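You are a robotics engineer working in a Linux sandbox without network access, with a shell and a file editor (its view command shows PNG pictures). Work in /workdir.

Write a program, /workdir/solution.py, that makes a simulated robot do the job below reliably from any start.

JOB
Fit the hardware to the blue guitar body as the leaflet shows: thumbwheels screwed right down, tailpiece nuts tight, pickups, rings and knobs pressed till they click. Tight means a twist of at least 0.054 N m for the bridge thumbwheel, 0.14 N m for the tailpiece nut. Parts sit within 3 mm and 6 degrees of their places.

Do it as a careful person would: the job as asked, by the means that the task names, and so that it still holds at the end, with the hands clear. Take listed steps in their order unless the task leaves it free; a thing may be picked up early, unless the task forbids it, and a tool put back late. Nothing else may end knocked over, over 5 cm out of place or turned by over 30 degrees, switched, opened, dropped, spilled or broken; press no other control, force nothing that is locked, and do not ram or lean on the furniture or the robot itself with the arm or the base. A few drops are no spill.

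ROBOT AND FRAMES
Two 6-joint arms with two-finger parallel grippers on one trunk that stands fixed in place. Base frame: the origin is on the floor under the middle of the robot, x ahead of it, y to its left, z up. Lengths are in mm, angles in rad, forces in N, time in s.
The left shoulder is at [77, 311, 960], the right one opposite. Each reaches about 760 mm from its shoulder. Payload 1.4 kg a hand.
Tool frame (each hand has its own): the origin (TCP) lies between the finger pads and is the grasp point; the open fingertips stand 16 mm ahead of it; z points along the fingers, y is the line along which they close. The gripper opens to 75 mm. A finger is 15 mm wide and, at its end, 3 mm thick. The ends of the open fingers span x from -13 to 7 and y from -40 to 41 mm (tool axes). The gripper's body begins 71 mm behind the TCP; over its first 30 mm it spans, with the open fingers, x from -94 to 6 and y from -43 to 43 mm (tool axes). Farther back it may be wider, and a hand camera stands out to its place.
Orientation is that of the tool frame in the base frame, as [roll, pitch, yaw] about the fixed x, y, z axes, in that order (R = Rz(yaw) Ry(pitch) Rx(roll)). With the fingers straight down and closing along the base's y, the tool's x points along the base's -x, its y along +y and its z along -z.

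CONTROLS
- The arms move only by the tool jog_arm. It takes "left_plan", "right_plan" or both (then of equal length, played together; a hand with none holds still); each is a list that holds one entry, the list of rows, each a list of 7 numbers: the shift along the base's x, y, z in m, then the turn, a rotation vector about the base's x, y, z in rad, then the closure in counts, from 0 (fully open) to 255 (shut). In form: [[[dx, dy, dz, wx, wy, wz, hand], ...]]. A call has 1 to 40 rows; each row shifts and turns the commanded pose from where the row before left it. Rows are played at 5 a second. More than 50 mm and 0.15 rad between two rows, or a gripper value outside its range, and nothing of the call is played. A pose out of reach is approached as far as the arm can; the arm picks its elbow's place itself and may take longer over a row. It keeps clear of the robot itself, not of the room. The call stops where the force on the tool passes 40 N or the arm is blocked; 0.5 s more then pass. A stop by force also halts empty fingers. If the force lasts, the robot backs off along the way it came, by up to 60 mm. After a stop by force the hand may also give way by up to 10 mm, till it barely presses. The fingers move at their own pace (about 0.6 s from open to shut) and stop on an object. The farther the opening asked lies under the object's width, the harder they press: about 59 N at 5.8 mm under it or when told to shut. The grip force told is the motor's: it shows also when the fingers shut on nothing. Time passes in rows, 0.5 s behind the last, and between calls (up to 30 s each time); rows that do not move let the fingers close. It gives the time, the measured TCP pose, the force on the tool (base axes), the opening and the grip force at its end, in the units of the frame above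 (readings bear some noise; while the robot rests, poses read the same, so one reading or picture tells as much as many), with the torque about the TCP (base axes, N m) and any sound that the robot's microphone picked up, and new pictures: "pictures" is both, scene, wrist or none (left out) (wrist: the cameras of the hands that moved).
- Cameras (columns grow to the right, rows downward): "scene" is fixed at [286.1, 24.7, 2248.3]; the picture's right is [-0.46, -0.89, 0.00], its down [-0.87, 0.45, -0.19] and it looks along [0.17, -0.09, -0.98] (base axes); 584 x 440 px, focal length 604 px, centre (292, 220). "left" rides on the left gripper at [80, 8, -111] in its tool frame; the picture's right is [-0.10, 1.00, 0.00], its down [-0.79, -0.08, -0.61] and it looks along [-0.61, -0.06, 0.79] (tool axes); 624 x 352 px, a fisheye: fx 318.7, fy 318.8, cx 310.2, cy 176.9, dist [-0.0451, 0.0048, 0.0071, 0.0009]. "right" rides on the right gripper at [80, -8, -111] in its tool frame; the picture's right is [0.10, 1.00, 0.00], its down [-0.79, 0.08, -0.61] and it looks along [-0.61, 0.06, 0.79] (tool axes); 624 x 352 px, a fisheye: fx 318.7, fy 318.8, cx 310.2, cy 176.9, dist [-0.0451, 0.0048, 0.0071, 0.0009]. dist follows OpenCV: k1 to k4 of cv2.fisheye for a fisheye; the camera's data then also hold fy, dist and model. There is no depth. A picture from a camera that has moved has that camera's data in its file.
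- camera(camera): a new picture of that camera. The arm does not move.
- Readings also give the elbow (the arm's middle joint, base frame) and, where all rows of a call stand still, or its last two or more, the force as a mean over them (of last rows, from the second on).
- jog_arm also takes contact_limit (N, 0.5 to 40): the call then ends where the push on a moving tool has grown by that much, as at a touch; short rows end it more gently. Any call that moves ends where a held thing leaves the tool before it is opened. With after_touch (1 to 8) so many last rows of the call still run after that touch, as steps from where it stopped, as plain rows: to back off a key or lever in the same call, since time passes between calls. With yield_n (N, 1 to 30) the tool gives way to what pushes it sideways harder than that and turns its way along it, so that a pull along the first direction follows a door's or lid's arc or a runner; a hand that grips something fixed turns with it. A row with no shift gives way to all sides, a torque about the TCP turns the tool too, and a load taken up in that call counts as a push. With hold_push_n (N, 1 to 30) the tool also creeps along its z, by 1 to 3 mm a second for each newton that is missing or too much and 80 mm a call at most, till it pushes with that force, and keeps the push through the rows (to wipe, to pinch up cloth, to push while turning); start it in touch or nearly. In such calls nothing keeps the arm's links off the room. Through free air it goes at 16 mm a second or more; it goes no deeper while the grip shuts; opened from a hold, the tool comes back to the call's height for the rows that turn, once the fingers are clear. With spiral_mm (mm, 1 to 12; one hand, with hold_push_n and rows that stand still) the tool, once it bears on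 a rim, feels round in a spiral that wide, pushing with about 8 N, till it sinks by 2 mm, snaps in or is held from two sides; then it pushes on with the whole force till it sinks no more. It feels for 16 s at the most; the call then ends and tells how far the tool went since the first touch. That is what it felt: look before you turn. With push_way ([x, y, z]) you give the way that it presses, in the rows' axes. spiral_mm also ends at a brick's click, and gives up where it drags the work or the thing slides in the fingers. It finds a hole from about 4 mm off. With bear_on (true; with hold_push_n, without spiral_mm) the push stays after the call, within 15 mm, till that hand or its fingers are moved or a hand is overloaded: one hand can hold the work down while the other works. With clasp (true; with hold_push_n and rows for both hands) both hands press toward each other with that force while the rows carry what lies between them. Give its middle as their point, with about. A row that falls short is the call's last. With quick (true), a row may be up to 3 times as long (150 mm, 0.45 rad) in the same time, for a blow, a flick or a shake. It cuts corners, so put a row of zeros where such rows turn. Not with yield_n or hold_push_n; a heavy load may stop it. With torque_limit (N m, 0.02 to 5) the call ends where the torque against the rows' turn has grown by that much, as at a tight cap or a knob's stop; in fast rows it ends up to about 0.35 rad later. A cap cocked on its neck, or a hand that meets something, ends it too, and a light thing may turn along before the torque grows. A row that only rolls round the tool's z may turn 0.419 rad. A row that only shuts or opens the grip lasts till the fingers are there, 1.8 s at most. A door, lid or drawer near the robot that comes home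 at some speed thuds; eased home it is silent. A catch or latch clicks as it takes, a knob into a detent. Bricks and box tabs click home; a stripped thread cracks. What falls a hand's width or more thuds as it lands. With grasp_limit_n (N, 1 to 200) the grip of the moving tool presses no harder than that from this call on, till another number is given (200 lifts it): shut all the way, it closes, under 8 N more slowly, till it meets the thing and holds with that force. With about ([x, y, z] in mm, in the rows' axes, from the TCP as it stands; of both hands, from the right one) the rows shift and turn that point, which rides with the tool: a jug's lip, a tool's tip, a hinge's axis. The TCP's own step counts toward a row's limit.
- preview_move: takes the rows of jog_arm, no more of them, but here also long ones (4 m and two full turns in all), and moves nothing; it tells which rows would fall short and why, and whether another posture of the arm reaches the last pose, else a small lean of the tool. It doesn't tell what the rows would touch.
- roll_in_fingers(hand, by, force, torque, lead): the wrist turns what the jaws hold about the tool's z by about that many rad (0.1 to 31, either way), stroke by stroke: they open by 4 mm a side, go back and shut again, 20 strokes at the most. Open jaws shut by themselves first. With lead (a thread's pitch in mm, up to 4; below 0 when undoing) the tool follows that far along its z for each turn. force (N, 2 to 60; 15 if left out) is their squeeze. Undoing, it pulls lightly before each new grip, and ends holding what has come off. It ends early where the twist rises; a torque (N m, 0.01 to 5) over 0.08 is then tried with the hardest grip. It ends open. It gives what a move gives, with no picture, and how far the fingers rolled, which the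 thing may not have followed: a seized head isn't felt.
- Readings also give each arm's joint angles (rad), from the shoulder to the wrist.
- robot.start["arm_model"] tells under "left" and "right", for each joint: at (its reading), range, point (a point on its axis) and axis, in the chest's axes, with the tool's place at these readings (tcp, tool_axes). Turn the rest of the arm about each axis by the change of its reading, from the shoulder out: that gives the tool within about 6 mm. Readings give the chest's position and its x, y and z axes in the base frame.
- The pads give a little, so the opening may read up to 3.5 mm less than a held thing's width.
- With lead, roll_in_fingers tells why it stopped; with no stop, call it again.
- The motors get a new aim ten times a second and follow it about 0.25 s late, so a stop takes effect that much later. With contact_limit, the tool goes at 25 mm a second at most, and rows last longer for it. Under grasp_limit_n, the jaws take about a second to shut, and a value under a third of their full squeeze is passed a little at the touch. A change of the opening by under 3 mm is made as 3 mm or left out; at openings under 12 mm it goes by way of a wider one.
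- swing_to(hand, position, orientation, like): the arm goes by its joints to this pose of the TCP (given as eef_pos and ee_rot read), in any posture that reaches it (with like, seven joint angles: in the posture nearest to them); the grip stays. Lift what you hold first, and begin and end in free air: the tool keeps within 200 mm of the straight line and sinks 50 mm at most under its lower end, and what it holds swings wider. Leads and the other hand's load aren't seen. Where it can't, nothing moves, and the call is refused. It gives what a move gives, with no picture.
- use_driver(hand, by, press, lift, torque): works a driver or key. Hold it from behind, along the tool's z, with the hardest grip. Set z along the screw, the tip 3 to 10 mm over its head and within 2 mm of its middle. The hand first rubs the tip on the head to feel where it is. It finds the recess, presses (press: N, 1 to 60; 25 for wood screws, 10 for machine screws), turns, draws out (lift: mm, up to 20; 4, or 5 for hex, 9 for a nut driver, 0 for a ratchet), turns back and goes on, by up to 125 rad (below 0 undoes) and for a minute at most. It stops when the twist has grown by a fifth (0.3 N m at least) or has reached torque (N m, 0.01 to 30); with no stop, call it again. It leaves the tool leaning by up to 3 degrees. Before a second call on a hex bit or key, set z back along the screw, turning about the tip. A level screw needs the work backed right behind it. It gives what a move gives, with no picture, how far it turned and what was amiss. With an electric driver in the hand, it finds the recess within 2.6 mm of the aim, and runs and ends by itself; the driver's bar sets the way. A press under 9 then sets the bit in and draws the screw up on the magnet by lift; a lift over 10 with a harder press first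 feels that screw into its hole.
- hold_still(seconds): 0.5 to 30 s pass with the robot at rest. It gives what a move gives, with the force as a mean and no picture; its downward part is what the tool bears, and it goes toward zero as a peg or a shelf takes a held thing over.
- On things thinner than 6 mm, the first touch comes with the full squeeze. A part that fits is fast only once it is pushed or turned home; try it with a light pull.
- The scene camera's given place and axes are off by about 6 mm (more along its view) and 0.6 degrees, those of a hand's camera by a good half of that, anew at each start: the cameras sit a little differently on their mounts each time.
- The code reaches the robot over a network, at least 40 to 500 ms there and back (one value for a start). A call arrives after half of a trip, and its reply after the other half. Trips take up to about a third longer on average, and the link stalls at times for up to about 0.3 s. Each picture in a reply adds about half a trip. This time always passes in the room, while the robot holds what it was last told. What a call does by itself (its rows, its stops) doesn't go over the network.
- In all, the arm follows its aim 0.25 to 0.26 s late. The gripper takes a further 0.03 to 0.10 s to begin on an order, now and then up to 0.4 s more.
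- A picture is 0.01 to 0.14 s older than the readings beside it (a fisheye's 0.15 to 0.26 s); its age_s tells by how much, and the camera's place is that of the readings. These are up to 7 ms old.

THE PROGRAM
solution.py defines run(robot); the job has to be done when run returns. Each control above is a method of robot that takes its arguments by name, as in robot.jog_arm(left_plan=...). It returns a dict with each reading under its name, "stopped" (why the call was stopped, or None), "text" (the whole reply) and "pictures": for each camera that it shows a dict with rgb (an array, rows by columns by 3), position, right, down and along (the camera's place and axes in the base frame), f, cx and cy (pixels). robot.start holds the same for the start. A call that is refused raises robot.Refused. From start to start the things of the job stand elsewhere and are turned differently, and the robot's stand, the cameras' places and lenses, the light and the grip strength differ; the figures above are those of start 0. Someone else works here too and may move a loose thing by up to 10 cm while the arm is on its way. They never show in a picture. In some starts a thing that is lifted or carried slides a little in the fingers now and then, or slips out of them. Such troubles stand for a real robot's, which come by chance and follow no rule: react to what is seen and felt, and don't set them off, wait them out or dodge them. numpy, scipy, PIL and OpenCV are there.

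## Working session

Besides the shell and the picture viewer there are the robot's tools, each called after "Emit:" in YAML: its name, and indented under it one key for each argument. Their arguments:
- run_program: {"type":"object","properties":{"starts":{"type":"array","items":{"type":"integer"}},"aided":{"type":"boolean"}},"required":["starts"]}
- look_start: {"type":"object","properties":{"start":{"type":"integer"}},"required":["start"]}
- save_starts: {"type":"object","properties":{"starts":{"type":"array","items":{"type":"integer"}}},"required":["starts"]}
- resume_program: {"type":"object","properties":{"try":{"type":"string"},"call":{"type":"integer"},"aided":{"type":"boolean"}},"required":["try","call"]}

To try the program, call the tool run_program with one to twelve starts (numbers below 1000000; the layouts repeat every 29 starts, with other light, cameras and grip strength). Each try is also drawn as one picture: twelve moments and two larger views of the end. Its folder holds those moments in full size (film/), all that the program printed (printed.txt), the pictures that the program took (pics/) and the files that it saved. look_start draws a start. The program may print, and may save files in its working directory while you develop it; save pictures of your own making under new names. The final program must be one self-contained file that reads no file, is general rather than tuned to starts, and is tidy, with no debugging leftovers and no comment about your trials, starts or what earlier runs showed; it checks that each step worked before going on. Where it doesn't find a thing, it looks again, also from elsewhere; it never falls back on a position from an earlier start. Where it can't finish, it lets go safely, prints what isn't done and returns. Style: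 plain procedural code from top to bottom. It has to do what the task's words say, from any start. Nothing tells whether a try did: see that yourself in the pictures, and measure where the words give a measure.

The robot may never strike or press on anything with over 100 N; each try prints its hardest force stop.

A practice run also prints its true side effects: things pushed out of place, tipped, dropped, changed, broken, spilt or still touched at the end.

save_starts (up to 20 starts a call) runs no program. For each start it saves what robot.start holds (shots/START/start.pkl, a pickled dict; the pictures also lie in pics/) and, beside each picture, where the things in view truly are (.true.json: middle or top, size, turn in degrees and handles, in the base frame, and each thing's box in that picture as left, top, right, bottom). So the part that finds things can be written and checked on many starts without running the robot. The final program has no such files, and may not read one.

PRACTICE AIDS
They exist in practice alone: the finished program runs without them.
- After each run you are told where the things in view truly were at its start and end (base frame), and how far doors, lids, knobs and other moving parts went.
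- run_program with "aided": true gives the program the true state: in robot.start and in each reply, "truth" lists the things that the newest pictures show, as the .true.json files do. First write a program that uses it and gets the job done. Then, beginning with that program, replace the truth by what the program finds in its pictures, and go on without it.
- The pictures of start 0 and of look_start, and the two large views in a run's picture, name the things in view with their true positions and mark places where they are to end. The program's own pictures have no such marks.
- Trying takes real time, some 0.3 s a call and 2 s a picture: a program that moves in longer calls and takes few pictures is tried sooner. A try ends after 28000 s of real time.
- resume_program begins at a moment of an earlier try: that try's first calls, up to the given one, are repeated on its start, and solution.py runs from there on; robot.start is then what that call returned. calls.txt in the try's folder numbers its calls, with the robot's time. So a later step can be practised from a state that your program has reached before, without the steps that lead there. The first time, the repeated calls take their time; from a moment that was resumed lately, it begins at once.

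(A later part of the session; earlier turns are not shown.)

```bash
cd /workdir && sed -n 1,400p solution.py
```

```text
"""Fits the hardware to the guitar body.

The arms are soft and their readings are off by degrees, so every part is guided by the hand cameras: edge
models of the body and of the parts are fitted to the pictures, and a Kalman filter learns the arms' errors
from these fits. Poses are 4 x 4 matrices, lengths mm, angles rad.
"""
import cv2
import numpy as np
from scipy.interpolate import CubicSpline
from scipy.spatial.transform import Rotation

UP = np.array([0.0, 0.0, 1.0])
DEG = np.pi / 180


# ---------------------------------------------------------------- geometry

def pose(place=(0, 0, 0), turn=(0, 0, 0)):
    T = np.eye(4)
    T[:3, :3] = cv2.Rodrigues(np.array(turn, float))[0]
    T[:3, 3] = place
    return T


def twist(d):
    return pose(d[:3], d[3:])


def untwist(T):
    return np.r_[T[:3, 3], Rotation.from_matrix(T[:3, :3]).as_rotvec()]


def inverse(T):
    out = np.eye(4)
    out[:3, :3] = T[:3, :3].T
    out[:3, 3] = -T[:3, 3] @ T[:3, :3]
    return out


def carry(T, points):
    return np.asarray(points, float) @ T[:3, :3].T + T[:3, 3]


def shifted(T, by):
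    return pose(by) @ T


def step_between(A, B):
    """Shift and turn, in the base's axes, that take pose A to pose B."""
    return np.r_[B[:3, 3] - A[:3, 3], Rotation.from_matrix(B[:3, :3] @ A[:3, :3].T).as_rotvec()]


def stepped(A, d):
    out = pose(turn=d[3:]) @ A
    out[:3, 3] = A[:3, 3] + d[:3]
    return out


def heading(T):
    return np.arctan2(T[1, 0], T[0, 0])


def wrapped(angle, period=2 * np.pi):
    return (angle + period / 2) % period - period / 2


def unit(v):
    return v / (np.linalg.norm(v, axis=-1, keepdims=True) + 1e-12)


def hand_pose(place, yaw, lean):
    """Fingers down, leaning by `lean` toward the direction `yaw` and closing across that direction."""
    return pose(place, (0, 0, yaw)) @ pose(turn=(0, np.pi - lean, 0))


# ---------------------------------------------------------------- cameras

def pixels(picture, points):
    """Pixels of points given in the camera's frame."""
    x, y, z = np.moveaxis(points, -1, 0)
    if 'dist' not in picture:
        return np.stack([picture['cx'] + picture['f'] * x / z, picture['cy'] + picture['f'] * y / z], -1)
    radius = np.hypot(x, y) + 1e-9
    angle = np.arctan2(radius, z)
    gain = angle * np.polyval(np.r_[picture['dist'][::-1], 1], angle ** 2) / radius
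    return np.stack([picture['cx'] + picture['f'] * x * gain, picture['cy'] + picture['fy'] * y * gain], -1)


def stated_camera(picture):
    u, _, v = np.linalg.svd(np.array([picture['right'], picture['down'], picture['along']]).T)
    T = pose(picture['position'])
    T[:3, :3] = u @ v
    return T


def sample(image, uv):
    flat = uv.reshape(-1, uv.shape[-2], 2).astype(np.float32)
    values = cv2.remap(image, flat[..., 0], flat[..., 1], cv2.INTER_CUBIC, borderMode=cv2.BORDER_REPLICATE)
    return values.reshape(uv.shape[:-1] + image.shape[2:])


def in_view(picture, uv):
    """Which pixels lie inside the picture and are not hidden by the hand."""
    rows, columns = picture['rgb'].shape[:2]
    u, v = np.moveaxis(np.round(uv).astype(int), -1, 0)
    inside = (u > 3) & (u < columns - 4) & (v > 3) & (v < rows - 4)
    if picture.get('hidden') is not None:
        inside &= picture['hidden'][v.clip(0, rows - 1), u.clip(0, columns - 1)] == 0
    return inside


# ---------------------------------------------------------------- the arms' geometry and errors

JOINTS = [0, 1, 3, 4, 5, 6]
EASY_POSTURE = np.array([0.0, 0.8, 1.2, 1.1, 1.57, 0.0])
WORK_MIDDLE = pose((450, 0, 800))
LINK_KG = np.array([0.0, 1.3, 1.0, 0.4, 0.4, 0.9])
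STIFFNESS = np.array([80.0, 80.0, 80.0, 13.0, 10.0, 10.0])      # N m per rad
FRICTION = np.array([0.15, 0.5, 0.15, 0.2, 0.2, 0.2]) * DEG     # how far a joint trails its command
BACKLASH = np.array([0.14, 0.03, 0.02, 0.05, 0.06, 0.03]) * DEG

# The filter's state holds, for each arm, the shift and tilt of its base, six joint offsets, four sags under
# load and six local joint errors; then the pose errors of the body and of the part in work.
LOCAL_SPREAD = np.array([0.05, 0.05, 0.05, 0.15, 0.15, 0.12]) * DEG
ARM_SPREAD = np.r_[12, 9, 3, np.r_[0.2, 0.7, 0.01, 0.6, 0.6, 0.6, 3, 3, 3, 0.06, 0.15, 0.4, 1] * DEG, LOCAL_SPREAD]
ARM_SLOT = {'left': 0, 'right': 22}
BODY_SLOT, PART_SLOT, STATES = 44, 50, 56


def chain(arm, q):
    """The tool's pose for these joint angles, with each joint's place and axis."""
    T, points, axes = pose(arm['chest']), [], []
    for point, axis, angle in zip(arm['points'], arm['axes'], q - arm['zero']):
        points.append(T[:3, :3] @ point + T[:3, 3])
        axes.append(T[:3, :3] @ axis)
        joint = pose(turn=axis * angle)
        joint[:3, 3] = point - joint[:3, :3] @ point
        T = T @ joint
    return T @ arm['flange'], np.array(points), np.array(axes)


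def jacobian(arm, q):
    T, points, axes = chain(arm, q)
    return T, np.c_[np.cross(axes, T[:3, 3] - points), axes].T


def joints_for(arm, goal, q=EASY_POSTURE):
    """Joint angles for a pose, and by how much they miss it. Joints that are at their ends stay there."""
    weight = np.array([1, 1, 1, 200, 200, 200.0])
    for _ in range(30):
        T, J = jacobian(arm, q)
        miss, J = step_between(T, goal) * weight, J * weight[:, None]
        change = np.linalg.solve(J.T @ J + np.eye(6), J.T @ miss)
        J = J * np.where(change > 0, q < arm['range'][1], q > arm['range'][0])
        change = np.linalg.solve(J.T @ J + np.eye(6), J.T @ miss)
        if np.abs(change).max() < 2e-5:
            break
        q = np.clip(q + change * min(1, 0.4 / np.abs(change).max()), *arm['range'])
    return q, np.linalg.norm(miss)


def weight_torques(arm, q):
    T, points, axes = chain(arm, q)
    middles = np.array([points[0], points[1:3].mean(0), points[2:4].mean(0), points[4], points[5],
                        carry(T, (-44, 0, -100))])
    return np.array([np.cross(middles[k:] - points[k], -9.81e-3 * UP) @ axes[k] @ LINK_KG[k:] for k in range(1, 5)])


def error_terms(arm, q):
    """The matrix that turns an arm's part of the filter state into errors of its joints."""
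    sag = np.zeros((6, 4))
    sag[1:5] = np.diag(weight_torques(arm, q) - (11.0, 6.0, 0.6, 0.0))
    return np.c_[np.zeros((6, 6)), np.eye(6), sag, np.eye(6)]


def joint_errors(arm, q):
    return error_terms(arm, q) @ arm['world']['state'][arm['slot']]


def true_joints(arm):
    return arm['links'] + joint_errors(arm, arm['q'])


def base_error(arm):
    return WORK_MIDDLE @ twist(arm['world']['state'][arm['slot']][:6]) @ inverse(WORK_MIDDLE)


def tool(arm):
    """Where the tool truly is, as far as is known."""
    return base_error(arm) @ chain(arm, true_joints(arm))[0]


def readings_for(arm, goal):
    """The joint readings at which the tool truly has this pose, and the miss."""
    q, miss = joints_for(arm, inverse(base_error(arm)) @ goal)
    return q - joint_errors(arm, q), miss


def within_reach(arm, goal):
    q, miss = readings_for(arm, goal)
    spare = np.array([0.1, 0.1, 0.2, 0.08, 0.1, 0.1])
    return miss < 0.5 and (q > arm['range'][0] + spare).all() and (q < arm['range'][1] - spare).all()


def read_pose(reply, hand):
    return pose(reply[hand + '_eef_pos'], Rotation.from_euler('xyz', reply[hand + '_ee_rot']).as_rotvec())


def new_arm(world, hand):
    start = world['robot'].start
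    model = start['arm_model'][hand]
    u, _, v = np.linalg.svd(np.array(model['tool_axes']).T)
    flange = pose(model['tcp'])
    flange[:3, :3] = u @ v
    limits = np.array(model['range'])[JOINTS].T
    limits[0, 2] = 0.55
    arm = dict(world=world, hand=hand, slot=slice(ARM_SLOT[hand], ARM_SLOT[hand] + len(ARM_SPREAD)), flange=flange,
               chest=np.array(start['chest position']), zero=np.array(model['at'])[JOINTS], range=limits,
               points=np.array(model['point'])[JOINTS], axes=unit(np.array(model['axis'])[JOINTS]),
               command=read_pose(start, hand), grip=0, held=None, picture=None, reply=start,
               width=start[hand + '_width'], synced=False, hitches=0)
    arm['q'] = arm['links'] = joints_for(arm, arm['command'], arm['zero'])[0]
    arm['mount'] = arm['stated mount'] = inverse(arm['command']) @ stated_camera(start['pictures'][hand])
    return arm


def take_reply(arm, reply):
    """Books a reply's readings. The farther the arm went, the less its local errors are known."""
    world, hand = arm['world'], arm['hand']
    q = joints_for(arm, read_pose(reply, hand), np.array(reply[hand + '_joint angles'])[JOINTS])[0]
    kept = np.exp(-np.linalg.norm(q - arm['q']) / 0.8)
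    local = np.arange(arm['slot'].stop - 6, arm['slot'].stop)
    world['state'][local] *= kept
    world['spread'][local] *= kept
    world['spread'][:, local] *= kept
    world['spread'][local, local] += (1 - kept ** 2) * LOCAL_SPREAD ** 2
    world['spread'][local, local] += (0.4 * np.minimum(np.abs(q - arm['q']), BACKLASH + 0.02 * DEG)) ** 2
    world['clicks'] += any(sound in reply['text'].partition('heard:')[2] for sound in ('snap', 'click'))
    arm.update(q=q, links=np.clip(arm['links'], q - BACKLASH, q + BACKLASH), reply=reply,
               width=reply[hand + '_width'], picture=None)
    return reply


# ---------------------------------------------------------------- moving

def swing(arm, command):
    """Commands a pose outright, which also tells the command anew after a call has changed it."""
    angles = Rotation.from_matrix(command[:3, :3]).as_euler('xyz')
    robot, like = arm['world']['robot'], list(arm['reply'][arm['hand'] + '_joint angles'])
    arm['command'] = command
    try:
        take_reply(arm, robot.swing_to(hand=arm['hand'], position=command[:3, 3].tolist(),
                                       orientation=angles.tolist(), like=like))
        arm['synced'] = True
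    except robot.Refused:
        arm['synced'] = False


def rows_needed(d, stride, turn):
    return int(max(np.linalg.norm(d[:3]) / stride, np.linalg.norm(d[3:]) / turn)) + 1


def play(arm, commands, **options):
    """Sends the commanded poses as rows, with the arm's present grip."""
    rows = []
    for command in commands:
        d = step_between(arm['command'], command)
        count = rows_needed(d, 49, 0.148)
        rows += [(np.r_[d[:3] / 1000, d[3:]] / count).tolist() + [int(arm['grip'])]] * count
        arm['command'] = command
    for first in range(0, len(rows), 40):
        plan = {arm['hand'] + '_plan': [rows[first:first + 40]]}
        reply = take_reply(arm, arm['world']['robot'].jog_arm(**plan, pictures='none', **options))
        if reply['stopped'] or 'out of reach' in reply['text']:
            arm.update(command=read_pose(reply, arm['hand']), synced=False, hitches=arm['hitches'] + 1)
            break
    return reply


def line(start, end, stride):
    d = step_between(start, end)
    count = rows_needed(d, stride, 0.13)
    return [stepped(start, d * (k + 1) / count) for k in range(count)]


def command_for(arm, goal, force=(0, 0, 0)):
    """The command under which the tool has this true pose while it exerts the force."""
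    q = readings_for(arm, goal)[0]
    return chain(arm, q + np.asarray(force) @ jacobian(arm, q)[1][:3] / 1000 / STIFFNESS)[0]


def move(arm, *goals, stride=40.0):
    """Goes through true poses along straight lines, starting and ending gently so that the arm doesn't sway."""
    commands = [arm['command']]
    for goal in goals:
        start = commands[-1]
        d = step_between(start, command_for(arm, goal))
        count = int(1.6 * rows_needed(d, stride, 0.14) + 0.5)
        commands += [stepped(start, d * np.sin(np.pi / 2 * (k + 1) / count) ** 2) for k in range(count)]
    return play(arm, commands[1:])


def rise(arm, height=865):
    """Goes straight up into free air, where a command that was lost can be told anew."""
    if tool(arm)[2, 3] < height - 5:
        move(arm, shifted(tool(arm), (height - tool(arm)[2, 3]) * UP))
    if not arm['synced']:
        swing(arm, arm['command'])


def closure(opening):
    return round(255 * np.clip(1 - opening / 75, 0, 1))


def set_jaws(arm, opening, **options):
    arm['grip'] = closure(opening)
    return play(arm, [arm['command']] * 2, **options)


# ---------------------------------------------------------------- edge models
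# An edge model is a function of the camera's place in a thing's frame. It gives rows of: point (3),
# direction along the edge (3), direction across it (3) and the colour channel that rises across it.

ANY, BINDING, CAVITY, METAL, BRIGHT = range(5)
CHANNELS = np.array([[0, 0, 0], [0.6, 0.3, -0.1], [0.6, -0.3, -0.7], [1, 0, -1], [1 / 3] * 3], np.float32)

# The body's frame lies in its top face; y runs from the neck to the tail.
OUTLINE = np.array([
    (26.6, -189.8), (31.9, -188.1), (35.8, -183.0), (38.6, -176.2), (43.1, -172.3), (48.4, -171.8), (58.4, -175.1),
    (71.2, -182.5), (83.8, -191.9), (93.6, -203.5), (102.0, -214.5), (108.5, -219.9), (113.9, -212.7),
    (119.6, -194.5), (123.6, -172.7), (125.6, -147.3), (122.5, -125.6), (115.0, -105.9), (106.9, -84.2),
    (103.8, -64.7), (106.7, -49.1), (114.3, -32.8), (125.7, -14.3), (137.1, 7.3), (146.1, 32.8), (155.3, 61.7),
    (159.8, 82.9), (160.9, 104.2), (156.8, 125.2), (148.3, 146.2), (135.6, 167.9), (119.2, 187.6),
    (102.3, 201.1), (83.9, 209.3), (60.9, 214.4), (32.3, 216.7), (-3.6, 217.0), (-39.5, 216.3), (-68.1, 213.2),
    (-87.5, 208.1), (-105.7, 199.1), (-121.5, 185.4), (-137.5, 165.5), (-150.2, 143.0), (-158.1, 121.7),
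    (-161.2, 97.1), (-158.0, 72.1), (-151.2, 47.0), (-142.8, 21.9), (-133.7, 0.5), (-121.1, -19.0),
    (-109.1, -37.6), (-103.0, -52.2), (-101.7, -66.5), (-104.7, -82.4), (-111.7, -102.5), (-117.1, -122.2),
    (-118.2, -143.8), (-117.1, -165.4), (-114.1, -181.7), (-109.9, -189.3), (-103.1, -186.7), (-90.6, -175.3),
    (-75.2, -164.0), (-59.1, -157.9), (-46.8, -156.1), (-39.0, -159.8), (-35.8, -170.6), (-34.0, -182.4),
    (-31.1, -187.8), (-27.3, -190.6)])
BRIDGE_CAVITY, NECK_CAVITY = np.array([0.0, 13.55, 0.0]), np.array([0.0, -81.75, 0.0])
STUDS = np.array([[41.4, 109.0, 0.0], [-41.0, 109.0, 0.0]])
POSTS = np.array([[37.35, 61.65, 0.0], [-37.0, 61.65, 0.0]])
POTS = np.array([[-78.05, 159.3, 0.0], [-127.5, 139.1, 0.0], [-83.2, 58.75, 0.0], [-133.55, 83.9, 0.0]])
BARE_SPOT = np.array([90.0, 150.0, 4.0])
STUD_TOP, POST_TOP, POT_TOP = 28.7, 21.7, 13.1
TABLE_Z, TRAY_Z, BODY_Z = 740.0, 746.0, 785.3

# A finger's outline as its camera sees it: x, distance from the pad's face and z, in the tool's frame.
FINGER = np.array([(8.14, 21.8, -52.32), (6.31, 7.18, -12.19), (6.09, 2.5, 14.96), (5.34, 0.17, 15.95),
                   (-5.42, 0.18, 15.96), (-18.87, 0.15, 0.7), (-42.91, 1.76, -26.55)])


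def edge_rows(points, along, across, channel):
    return np.c_[points, np.broadcast_to(along, points.shape), np.broadcast_to(across, points.shape),
                 np.full(len(points), channel)]


def straight_edge(start, end, across, channel, count):
    start, end = np.array(start, float), np.array(end, float)
    share = (np.arange(count)[:, None] + 0.5) / count * 0.92 + 0.04
    return edge_rows(start + share * (end - start), unit(end - start), across, channel)


def rim_edge(middle, radius, angles, channel):
    out = np.c_[np.cos(angles), np.sin(angles), 0 * angles]
    return edge_rows(middle + radius * out, np.cross(UP, out), -out, channel)


def flank_edges(foot, radius, low, high, eye, channel, count):
    """The two sides of an upright cylinder as seen from the eye."""
    away = foot[:2] - eye[:2]
    rows = []
    for side in (1, -1):
        angle = np.arctan2(away[1], away[0]) + side * (np.pi / 2 + np.arcsin(min(radius / np.hypot(*away), 1)))
        out = np.array([np.cos(angle), np.sin(angle), 0])
        flank = foot + radius * out
        rows.append(straight_edge(flank + low * UP, flank + high * UP, -out, channel, count))
    return np.vstack(rows)


def body_outline():
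    length = np.r_[0, np.cumsum(np.linalg.norm(np.diff(OUTLINE, axis=0), axis=1))]
    curve, at = CubicSpline(length, np.c_[OUTLINE, 0 * length]), np.arange(2, length[-1], 4.0)
    along = unit(curve(at, 1))
    return edge_rows(curve(at), along, np.cross(along, UP), BINDING)


BODY_OUTLINE = body_outline()


def body_edges(body, eye):
    """The outline, and those cavities and pins that are still bare."""
    rows = [BODY_OUTLINE, straight_edge((-27.1, -120.2, 0), (26.8, -120.2, 0), (0, -1, 0), CAVITY, 14)]
    rows += [straight_edge((x, -120.2, 0), (x, -185, 0), (-np.sign(x), 0, 0), CAVITY, 14) for x in (-27.1, 26.8)]

    def bare(place):
        return tuple(place) not in body['covered']

    for middle in filter(bare, (BRIDGE_CAVITY, NECK_CAVITY)):
```

```bash
cd /workdir && sed -n 400,900p solution.py
```

```text
    for middle in filter(bare, (BRIDGE_CAVITY, NECK_CAVITY)):
        for side in (1, -1):
            corner = side * np.array([35.66, 19.65, 0])
            rows.append(straight_edge(middle + corner, middle + corner * (-1, 1, 0), (0, -side, 0), CAVITY, 20))
            rows.append(straight_edge(middle + corner, middle + corner * (1, -1, 0), (-side, 0, 0), CAVITY, 12))
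    for pins, radius, top in ((STUDS, 3.95, STUD_TOP), (POSTS, 2.1, POST_TOP), (POTS, 2.75, POT_TOP)):
        for foot in filter(bare, pins):
            away = np.arctan2(foot[1] - eye[1], foot[0] - eye[0])
            rows.append(flank_edges(foot, radius, 0.45 * top, top - 1, eye, METAL, 6))
            rows.append(rim_edge(foot + top * UP, radius - 0.6, away + np.array([-0.4, 0, 0.4]), METAL))
    return np.vstack(rows)


def finger_edges(width):
    rows = []
    for side in (1, -1):
        corners = (FINGER + (0, width / 2, 0)) * (1, side, 1)
        for k, count in enumerate((10, 8, 1, 2, 10, 4) if width > 20 else (10, 8, 1)):
            across = (0, side if k < 2 else -side, 2 * (1 < k < 4))
            rows.append(straight_edge(corners[k], corners[k + 1], across, BRIGHT, count))
    return np.vstack(rows)


# ---------------------------------------------------------------- fitting edge models to pictures

def find_edges(picture, camera, rows, reach):
    """Seeks each model edge within `reach` pixels. Gives the pixels, normals, weights and what is in view."""
    view = inverse(camera)
    points = carry(view, rows[:, :3])
    uv = pixels(picture, points)
    along = unit(pixels(picture, points + 0.1 * rows[:, 3:6] @ view[:3, :3].T) - uv)
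    normal = along[:, ::-1] * (1, -1)
    normal *= np.sign(np.sum(normal * (pixels(picture, points + 0.1 * rows[:, 6:9] @ view[:3, :3].T) - uv), 1))[:, None]
    offsets = np.arange(-reach - 1, reach + 1.01, 0.5)
    image = np.asarray(picture['rgb'], np.float32)
    profile = sum(sample(image, (uv + a * along)[:, None] + offsets[:, None] * normal[:, None]) for a in (-1, 0, 1)) / 3
    rise, offsets = profile[:, 4:] - profile[:, :-4], offsets[2:-2]
    channel = rows[:, 9].astype(int)
    rise = np.where((channel == ANY)[:, None], np.linalg.norm(rise, axis=2),
                    np.sum(rise * CHANNELS[channel][:, None], 2))
    best = np.argmax(np.minimum(rise, 40 + 0.2 * rise) * (1 - 0.3 * (offsets / reach) ** 2), 1)
    inner = best.clip(1, len(offsets) - 2)
    before, peak, after = (rise[np.arange(len(rows)), inner + k] for k in (-1, 0, 1))
    bend = np.minimum(before - 2 * peak + after, -1e-3)
    offset = offsets[inner] + 0.5 * np.clip(0.5 * (before - after) / bend, -1, 1)
    visible = in_view(picture, uv) & (points[:, 2] > 20)
    weight = visible * (best == inner) * (peak > 12) * np.minimum(peak / 40, 1)
    return uv + offset[:, None] * normal, normal, weight, visible


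def edge_misses(picture, camera, rows, found, normal):
    """Each edge's miss in pixels, and its change with a shift and turn of the camera in the model's frame."""
    view = inverse(camera)
    points = carry(view, rows[:, :3])
    uv = pixels(picture, points)
    slope = np.stack([np.sum((pixels(picture, points + 0.05 * axis) - uv) * normal, 1) / 0.05
                      for axis in view[:3, :3].T], 1)
    return np.sum((found - uv) * normal, 1), -np.c_[slope, np.cross(rows[:, :3], slope)]


def fit_edges(picture, model, camera, spread, start, reaches):
    """Fits the camera's pose in a model's frame, given a guess and the spread about it.

    Gives the change, what the edges tell about it, and the numbers of edges matched and in view.
    """
    prior, d = np.linalg.inv(spread), start.copy()
    for reach in reaches:
        rows = model((twist(d) @ camera)[:3, 3])
        found, normal, weight, visible = find_edges(picture, twist(d) @ camera, rows, reach)
        for k in range(3):
            miss, J = edge_misses(picture, twist(d) @ camera, rows, found, normal)
            trust = 2 * weight / (1 + (miss / max(0.7, reach / (2 + k))) ** 2) ** 2
            told = (J.T * trust) @ J
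            d = untwist(twist(np.linalg.solve(told + prior, J.T @ (trust * miss) - prior @ d)) @ twist(d))
    return d, told, np.sum((weight > 0) * np.exp(-(miss / 1.2) ** 2)), visible.sum()


def calibrate_mount(arm, views):
    """Corrects the camera's place on the hand from pictures of the fingers. Gives the share of matched edges."""
    prior, mount = np.diag([3.0 ** -2] * 3 + [0.005 ** -2] * 3), arm['stated mount']
    for reach in (18, 14, 10, 8, 6, 4, 3, 3, 3):
        lever = np.eye(6)
        lever[:3, 3:] = np.cross(np.eye(3), mount[:3, 3]).T
        told, pull, matched = prior.copy(), prior @ step_between(mount, arm['stated mount']), []
        for picture, width in views:
            rows = finger_edges(width)
            found, normal, weight, _ = find_edges(picture, mount, rows, reach)
            miss, J = edge_misses(picture, mount, rows, found, normal)
            J, trust = J @ np.linalg.inv(lever), 8 * weight / (1 + (3 * miss / reach) ** 2) ** 2
            told, pull = told + (J.T * trust) @ J, pull + J.T @ (trust * miss)
            matched += list((weight > 0) & (np.abs(miss) < 1))
        mount = stepped(mount, np.linalg.solve(told, pull))
    arm['mount'] = mount
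    return np.mean(matched)


def shadow(arm, picture, shapes):
    """The pixels that convex shapes, given in the tool's frame, hide."""
    hidden = np.zeros(picture['rgb'].shape[:2], np.uint8)
    for shape in shapes:
        corners = np.int32(np.round(pixels(picture, carry(inverse(arm['mount']), shape))))
        cv2.fillConvexPoly(hidden, cv2.convexHull(corners), 1)
    return cv2.dilate(hidden, cv2.getStructuringElement(cv2.MORPH_ELLIPSE, (9, 9)))


def hand_shadow(arm, picture):
    carriage = [(x, y, z) for x, z in ((6, -60), (20, -100)) for y in np.linspace(-65, 65, 9)]
    finger = np.r_[FINGER, [(-60, 1, -55), (8, 0, -60), (8, 30, -62)]] + (0, arm['width'] / 2, 0)
    return shadow(arm, picture, [carriage, finger, finger * (1, -1, 1)])


def picture_of(arm):
    """The hand camera's picture. Pictures are older than their readings, so the arm must have come to rest."""
    robot, hand, patience = arm['world']['robot'], arm['hand'], 8

    def still(A, B, mm):
        return np.linalg.norm(A[:3, 3] - B[:3, 3]) < mm or patience == 0

    while arm['picture'] is None:
        patience, before = patience - 1, read_pose(arm['reply'], hand)
        now = read_pose(take_reply(arm, robot.hold_still(seconds=0.5)), hand)
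        if still(before, now, 0.6):
            picture = robot.camera(camera=hand)['pictures'][hand]
            if still(now @ arm['stated mount'], stated_camera(picture), 1.1):
                arm['picture'] = dict(picture, hidden=hand_shadow(arm, picture), rgb=picture['rgb'].astype(np.float32))
    return arm['picture']


# ---------------------------------------------------------------- the filter

def adjoint(T):
    """Carries a small shift and turn from T's frame into the frame that T is given in."""
    out = np.kron(np.eye(2), T[:3, :3])
    out[:3, 3:] = np.cross(T[:3, 3], T[:3, :3].T).T
    return out


def tool_change(arm):
    """How the tool's pose, in its own frame, changes with the filter state."""
    T, J = jacobian(arm, true_joints(arm))
    H = np.zeros((6, STATES))
    H[:, arm['slot']] = np.kron(np.eye(2), T[:3, :3].T) @ J @ error_terms(arm, arm['q'])
    H[:, arm['slot']][:, :6] = adjoint(inverse(T) @ WORK_MIDDLE)
    return H


def reset_spread(world, thing, spread):
    slot = thing['slot']
    world['spread'][slot] = world['spread'][:, slot] = 0
    world['spread'][slot, slot] = np.diag(np.square(spread))


def widen_spread(world, thing, spread):
    world['spread'][thing['slot'], thing['slot']] += np.diag(np.square(spread))


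def track(arm, thing, tries=1, enough=0.5, again=2):
    """Finds a thing near its expected place in the hand's picture, and corrects what is known.

    Gives the share of its edges that matched, or 0 if it is not there.
    """
    world, picture = arm['world'], picture_of(arm)
    held = arm['held'] is thing
    if arm['held'] and not held:
        lens = carry(inverse(arm['held']['pose']), arm['mount'][:3, 3])
        load = carry(arm['held']['pose'], part_edges(arm['held'], lens)[:, :3])
        picture = dict(picture, hidden=picture['hidden'] | shadow(arm, picture, [load]))
    hand = inverse(thing['pose']) if held else inverse(thing['pose']) @ tool(arm)
    camera = hand @ arm['mount']
    H = np.zeros((6, STATES)) if held else adjoint(hand) @ tool_change(arm)
    H[:, thing['slot']] = -np.eye(6)
    noise = adjoint(camera) @ np.diag([0.08 ** 2] * 3 + [0.0004 ** 2] * 3) @ adjoint(camera).T
    spread = H @ world['spread'] @ H.T + noise + np.diag([0.08 ** 2] * 3 + [0.0003 ** 2] * 3)

    def model(eye):
        return thing['edges'](thing, eye)

    rows = model(camera[:3, 3])
    found, normal, _, visible = find_edges(picture, camera, rows, 1)
    if visible.sum() < thing['fewest']:
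        return 0
    J = edge_misses(picture, camera, rows, found, normal)[1][visible]
    doubt = np.sqrt(np.percentile(np.sum(J @ spread * J, 1), 80))
    farthest = min(2.5 * doubt + 4, thing['farthest'] if again == 2 else 7)
    reaches = [reach for reach in (20, 14, 9, 6, 4) if reach < farthest] + [3, 2.5, 2.5]
    draws = np.random.default_rng(0).multivariate_normal(np.zeros(6), spread, tries, method='eigh')
    draws[0], best = 0, None
    for start in draws:
        d, told, matched, seen = fit_edges(picture, model, camera, spread, start, reaches)
        score = matched - 0.5 * d @ np.linalg.solve(spread, d)
        if best is None or score > best[0]:
            best = score, d, told, matched / max(seen, thing['fewest'])
        if best[3] > 0.8:
            break
    _, d, told, share = best
    if share < enough:
        return 0
    prior = np.linalg.inv(spread)
    gain = world['spread'] @ H.T @ prior
    world['state'] += gain @ d
    for other in filter(None, (world['body'], world['part'])):
        other['pose'] = other['pose'] @ twist(world['state'][other['slot']])
    world['state'][BODY_SLOT:] = 0
    if again and (np.linalg.norm(d[:3]) > 4 or np.linalg.norm(d[3:]) > 0.02):
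        return track(arm, thing, 1, enough, again - 1)
    world['spread'] -= gain @ (spread - np.linalg.inv(prior + told)) @ gain.T
    world['spread'] = (world['spread'] + world['spread'].T) / 2
    return share


def new_world(robot):
    spread = np.diag(np.r_[ARM_SPREAD, ARM_SPREAD, np.zeros(12)] ** 2)
    body = dict(edges=body_edges, slot=slice(BODY_SLOT, PART_SLOT), covered=set(), fewest=55, farthest=21, pose=None)
    world = dict(robot=robot, state=np.zeros(STATES), spread=spread, body=body, part=None, clicks=0, fitted=set())
    for hand in ARM_SLOT:
        world[hand] = new_arm(world, hand)
    return world


# ---------------------------------------------------------------- finding the body

SIDE = {'left': 1, 'right': -1}


def azimuth(arm, place):
    away = np.asarray(place)[:2] - arm['points'][0, :2]
    return np.arctan2(away[1], away[0])


def pinch_pose(place, tip, yaw, lean, roll=0.0):
    """The hand's pose with its pads on the upright through `place` and its lowest point `tip` above it."""
    pads = place + (tip + 5.9 * np.cos(lean) + 5.7 * np.sin(lean)) * UP
    return pose(pads, yaw * UP) @ pose(turn=(roll, 0, 0)) @ hand_pose((0, 0, 0), 0, lean) @ pose((0, 0, -10))


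def least_lean(arm, place, tips, yaw, lowest=0.0, roll=0.0):
    """The smallest lean with which the hand reaches these heights over a place, or None."""
    for lean in np.arange(lowest, 48 * DEG, 2 * DEG):
        if all(within_reach(arm, pinch_pose(place, tip, yaw, lean, roll)) for tip in tips):
            return lean
    return None


def plan_view(picture, camera, corner, shape, height, scale):
    """The picture drawn on a level plane, rows along x and columns along y, and what is in view of it."""
    x, y = np.indices(shape) * scale
    points = carry(inverse(camera), np.stack([corner[0] + x, corner[1] + y, height + 0 * x], -1))
    uv = pixels(picture, points)
    return sample(np.asarray(picture['rgb'], np.float32), uv), in_view(picture, uv) & (points[..., 2] > 20)


def match_shape(picture, camera, rows, height, area, scale, period, count):
    """The best scores and poses of a flat edge model on a level plane, within an area given by two corners.

    Directions count as doubled angles, so that edges match whichever of their sides is the brighter.
    """
    corner, shape = np.array(area[0], float), np.int32(np.subtract(area[1], area[0]) / scale)
    image, seen = plan_view(picture, camera, corner, shape, height, scale)
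    slope_x, slope_y = np.gradient(cv2.GaussianBlur(image, (0, 0), 0.7), axis=(0, 1))
    lines = seen * np.sum((slope_x + 1j * slope_y) ** 2, 2) / (np.sum(slope_x ** 2 + slope_y ** 2, 2) + 100)
    maps = np.float32([lines.real, lines.imag, seen])
    half = int(np.linalg.norm(rows[:, :2], axis=1).max() / scale) + 2
    best, best_yaw = np.zeros(shape), np.zeros(shape)
    for yaw in np.linspace(0, period, int(period * half / 2) + 1, endpoint=False):
        x, y = np.int32(carry(pose(turn=yaw * UP), rows[:, :3])[:, :2].T / scale + half + 0.5)
        across = 2 * (np.arctan2(rows[:, 7], rows[:, 6]) + yaw)
        sums = []
        for values, weights in zip(maps, (np.cos(across), np.sin(across), 1)):
            kernel = np.zeros((2 * half + 1,) * 2, np.float32)
            np.add.at(kernel, (x, y), weights)
            sums.append(cv2.filter2D(values, -1, kernel, borderType=cv2.BORDER_CONSTANT))
        score = (sums[0] + sums[1]) / np.maximum(sums[2], 0.75 * len(rows))
        best, best_yaw = np.maximum(best, score), np.where(score > best, yaw, best_yaw)
    peaks = [tuple(peak) for peak in np.argwhere((best > 0.25) & (best == cv2.dilate(best, np.ones((9, 9)))))]
    peaks.sort(key=lambda peak: -best[peak])
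    return [(best[peak], pose((*(corner + scale * np.array(peak)), height), best_yaw[peak] * UP))
            for peak in peaks[:count]]


def guess_body(body, picture, camera):
    rows = body_edges(body, 1000 * UP)
    matches = match_shape(picture, camera, rows[rows[:, 2] == 0], BODY_Z, ((100, -600), (1000, 600)), 3.0, 2 * np.pi, 1)
    return [T for _, T in matches]


def viewpoint(place, target, lean=0.2):
    """A hand pose at this place whose camera faces the target."""
    away = np.asarray(target)[:2] - np.asarray(place)[:2]
    return hand_pose(place, np.arctan2(away[1], away[0]), lean)


def park(arm):
    rise(arm, 880)
    move(arm, hand_pose((330, SIDE[arm['hand']] * 390, 950), 0, 0.1))
    swing(arm, arm['command'])


def calibrate_camera(arm):
    """Pictures the fingers at several openings; if they don't stand out, again before another background."""
    side = SIDE[arm['hand']]
    for across, yaw, enough in ((130, -0.45, 0.4), (330, 0, 0.35), (200, 0.4, 0.3)):
        move(arm, hand_pose((400, side * across, 900), side * yaw, 0))
        views = []
        for opening in (50, 25, 0, 75):
            set_jaws(arm, opening)
            views.append((dict(picture_of(arm), hidden=None), arm['width']))
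        if calibrate_mount(arm, views) > enough:
            return True
    return False


def find_body(arm):
    """Finds the body with the scene camera's help, or else with the hand's camera alone."""
    world, body, side = arm['world'], arm['world']['body'], SIDE[arm['hand']]
    for place in ((400, 120, 940), (380, 20, 960), (420, 220, 920), (340, 100, 1000)):
        park(arm)
        scene = world['robot'].camera(camera='scene')['pictures']['scene']
        guesses = guess_body(body, scene, stated_camera(scene))
        target = guesses[0][:3, 3] if guesses else (600, 0)
        move(arm, viewpoint(np.multiply(place, (1, side, 1)), target, 0.1))
        for guess in guesses + guess_body(body, picture_of(arm), tool(arm) @ arm['mount']):
            body['pose'] = guess
            reset_spread(world, body, (15, 15, 0.5, 0.001, 0.001, 0.05))
            if track(arm, body, tries=25, enough=0.65):
                return True
    return False


def learn_arm(arm):
    """Looks at the body from several poses, which tells the arm's errors."""
    body, side, seen = arm['world']['body'], SIDE[arm['hand']], 0
    for place, turn, lean in (((400, 100, 930), 0, 0.1), ((470, 180, 880), 0.35, 0.4), ((440, 0, 870), -0.3, 0.35),
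                              ((370, 40, 860), 0.4, 0.05)):
        place = np.multiply(place, (1, side, 1)) + (0, 0.5 * body['pose'][1, 3], 0)
        view = viewpoint(place, body['pose'][:3, 3], lean)
        view = hand_pose(place, heading(view) + np.pi + side * turn, lean)
        if within_reach(arm, view):
            move(arm, view)
            seen += track(arm, body, tries=25, enough=0.65) > 0
    return seen >= 2


# ---------------------------------------------------------------- the parts
# A part's frame lies in the middle of its foot, with x along its length. Shapes: a drum is (radius, low, high),
# a disc (x, y, height, radius), a plate (half length, half width, height), a box also has its low height.

POLES = [(x, y) for x in (-25.5, -15.3, -5.1, 5.1, 15.3, 25.5) for y in (-9, 9)]
KINDS = {
    'thumbwheel': dict(hand='left', width=20.5, top=6, tip=-2.5, mouth=POST_TOP, rest=5.0, home=2.7, twist=0.054,
                       pitch=0.8, squeeze=40, peg=753, drums=[(10.25, 0.5, 6)],
                       discs=[(0, 0, 6, 10.25), (0, 0, 6, 3.3)]),
    'nut': dict(hand='left', width=18.6, top=15, tip=7, mouth=STUD_TOP, rest=25.0, home=17.5, twist=0.14,
                pitch=1.25, squeeze=200, dark=False, drums=[(9.3, 0, 13)], discs=[(0, 0, 15, 7.9), (0, 0, 14.2, 9.3)]),
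    'black knob': dict(hand='left', width=24.5, top=16, tip=7, mouth=POT_TOP, rest=3.0, home=1.8, straddle=0,
                       dark=True, drums=[(12.2, 0, 13)], discs=[(0, 0, 15.3, 12.15)]),
    'gold knob': dict(hand='left', width=24.5, top=16, tip=7, mouth=POT_TOP, rest=3.0, home=1.8, straddle=0,
                      dark=False, drums=[(12.4, 0, 13)], discs=[(0, 0, 14.8, 12.3), (0, 0, 16, 8.95)]),
    'tailpiece': dict(hand='right', width=19.2, top=14, tip=2.5, mouth=STUD_TOP, rest=4.0, home=4.0,
                      boxes=[(52.3, 9.6, 11.4, 0)], discs=[(x, 0, 11.4, 4.7) for x in (-41.2, 41.2)]),
    'bridge': dict(hand='right', width=13.6, top=14, tip=2.5, mouth=POST_TOP, rest=8.7, home=8.7,
                   sure=1.0, boxes=[(44.2, 6.8, 9.4, 0)], discs=[(x, 0, 9.4, 3.1) for x in (-37.1, 37.1)]),
    'ring': dict(hand='right', width=46, top=8, tip=1.5, mouth=11.5, rest=1.2, home=0, straddle=41,
                 boxes=[(45, 23, 6.9, 0)], plates=[(35.5, 19.4, 6.9)]),
    'black pickup': dict(hand='right', width=38, top=28, tip=17, mouth=0, rest=-15.3, home=-16.5, straddle=0,
                         dark=True, boxes=[(33, 18.8, 26.9, 0.4)], discs=[(x, y, 27.5, 2.3) for x, y in POLES]),
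    'silver pickup': dict(hand='right', width=38, top=28, tip=17, mouth=0, rest=-15.3, home=-16.5, straddle=0,
                          dark=False, sure=0.74, boxes=[(33.9, 18.7, 26.5, 1.6)],
                          discs=[(x, y, 27.5, 2.3) for x, y in POLES])}


def plate_edges(half_x, half_y, height, facing=None):
    """The sides of a level rectangle; with `facing`, only those turned toward that point."""
    rows = [np.zeros((0, 10))]
    corners = np.array([(1, 1), (-1, 1), (-1, -1), (1, -1), (1, 1)]) * (half_x, half_y)
    for start, end in zip(corners, corners[1:]):
        out = np.cross(unit(np.r_[end - start, 0]), UP)
        if facing is None or (facing[:2] - start) @ out[:2] > 20:
            count = max(6, int(np.linalg.norm(end - start) / 4))
            rows.append(straight_edge(np.r_[start, height], np.r_[end, height], -out, ANY, count))
    return np.vstack(rows)


def part_edges(part, eye):
    kind, rows = KINDS[part['kind']], []
    for x, y, height, radius in kind.get('discs', []):
        count = 24 if radius > 6 else 16 if radius > 3 else 8
        rows.append(rim_edge((x, y, height), radius, np.arange(count) * 2 * np.pi / count, ANY))
    for radius, low, high in kind.get('drums', []):
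        rows.append(flank_edges(np.zeros(3), radius, low, high, eye, ANY, 5))
        rows.append(rim_edge(low * UP, radius, np.arctan2(eye[1], eye[0]) + np.linspace(-1.3, 1.3, 10), ANY))
    for half_x, half_y, height, low in kind.get('boxes', []):
        rows += [plate_edges(half_x, half_y, height), plate_edges(half_x, half_y, low, eye)]
    rows += [plate_edges(*plate) for plate in kind.get('plates', [])]
    return np.vstack(rows)


def new_part(world, kind, T):
    world['part'] = dict(kind=kind, edges=part_edges, slot=slice(PART_SLOT, STATES), fewest=16, farthest=15, pose=T)
    return world['part']


def is_round(kind):
    return 'drums' in KINDS[kind]


# ---------------------------------------------------------------- guided moves

def seek(arm, thing, spreads, enough):
    """Tracks a thing, allowing in turn for ever larger moves of it. Gives the share of matched edges."""
    world = arm['world']
    for spread, tries in spreads:
        known = world['spread'].copy()
        widen_spread(world, thing, spread)
        share = track(arm, thing, tries, enough)
        if share:
            return share
        world['spread'] = known
    return 0


def look(arm, doubt=0.1):
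    """Corrects what is known of the arm and the body by the hand's picture."""
    free = np.array([1, 1, 0, 0, 0, 0.006])
    spreads = [(free * doubt, 4), (free * (doubt + 3), 10), (free * (doubt + 10), 25)]
    return seek(arm, arm['world']['body'], spreads, 0.62)


def on_body(world, place):
    return carry(world['body']['pose'], place)


def go_and_look(arm, goal):
    """Goes to the pose that `goal()` gives and sees the body from there; if it is gone, finds it anew."""
    for _ in range(3):
        aimed = goal()
        move(arm, shifted(aimed, max(tool(arm)[2, 3] - aimed[2, 3], 0) * UP), aimed)
        if not look(arm):
            find_body(arm)
        elif np.linalg.norm(goal()[:3, 3] - aimed[:3, 3]) < 15:
            return True
    return False


def push_on(arm):
    return arm['reply'][arm['hand'] + '_contact_force'][2]


def glide(arm, goal, trim=0):
    """Goes to a true pose, with each joint's command led ahead by what its friction holds back."""
    q = readings_for(arm, goal)[0]
    play(arm, line(arm['command'], chain(arm, q + trim + FRICTION * np.tanh((q - arm['q']) / (0.4 * DEG)))[0], 12))
    return q - arm['q']


def settle(arm, goal, tolerance, tries=6):
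    """Glides to a true pose till the miss forward, sideways and upward is within the tolerance. Gives the miss."""
    trim = np.zeros(6)
    for attempt in range(tries):
        trim += 0.5 * (attempt > 0) * glide(arm, goal, trim=trim)
        miss = step_between(tool(arm), goal)[:3] @ pose(turn=heading(goal) * UP)[:3, :3]
        if (np.abs(miss) < tolerance).all() or (miss[2] < -3 and push_on(arm) > 4):
            break
    return miss


def loaded(arm, shift, force):
    """The present command, changed so that the tool shifts and then exerts the force."""
    here = tool(arm)
    return stepped(arm['command'], step_between(command_for(arm, here), command_for(arm, shifted(here, shift), force)))


def pull_body(arm, shift):
    """Slides the body over the table by its near stud, which also turns it."""
    world, body = arm['world'], arm['world']['body']
    yaw = azimuth(arm, on_body(world, STUDS[1]))
    lean = least_lean(arm, on_body(world, STUDS[1]), (8, 45), yaw, 25 * DEG)
    if lean is None or not go_and_look(arm, lambda: hand_pose(on_body(world, STUDS[1] + 54 * UP), yaw, lean)):
        return
    set_jaws(arm, 30)
    stud, middle = on_body(world, STUDS[1] + 24 * UP), body['pose'][:3, 3]
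    settle(arm, hand_pose(stud, yaw, lean), (2.5, 2.5, 2))
    set_jaws(arm, 0, grasp_limit_n=200)
    turn = np.cross(stud - middle, shift)[2] / 205 ** 2
    body['pose'] = pose(middle + shift, turn * UP) @ pose(-middle) @ body['pose']
    way = on_body(world, STUDS[1] + 24 * UP) - stud
    play(arm, [command_for(arm, hand_pose(stud + share * way, yaw + 0.2 * share, lean),
                           unit(shift) * min(10, 30 * share)) for share in np.arange(1, 13) / 12])
    move(arm, tool(arm))
    set_jaws(arm, 30)
    move(arm, shifted(tool(arm), 35 * UP))
    if not look(arm, 8):
        find_body(arm)


# ---------------------------------------------------------------- finding the parts

# Where a hand looks from: ahead of the robot, and to its own side of where the body lay.
TRAY_VIEWS = [(350, 345), (500, 345), (350, 450), (490, 450)]
OTHER_VIEWS = [(510, 395), (420, 300), (300, 400), (420, 540), (570, 330), (560, 470), (450, 220), (300, 230)]
BODY_VIEWS = [(430, -60), (400, -100), (400, 0), (400, 120), (260, 100), (260, 0)]
AROUND = np.arange(-180, 180, 15) * DEG
```

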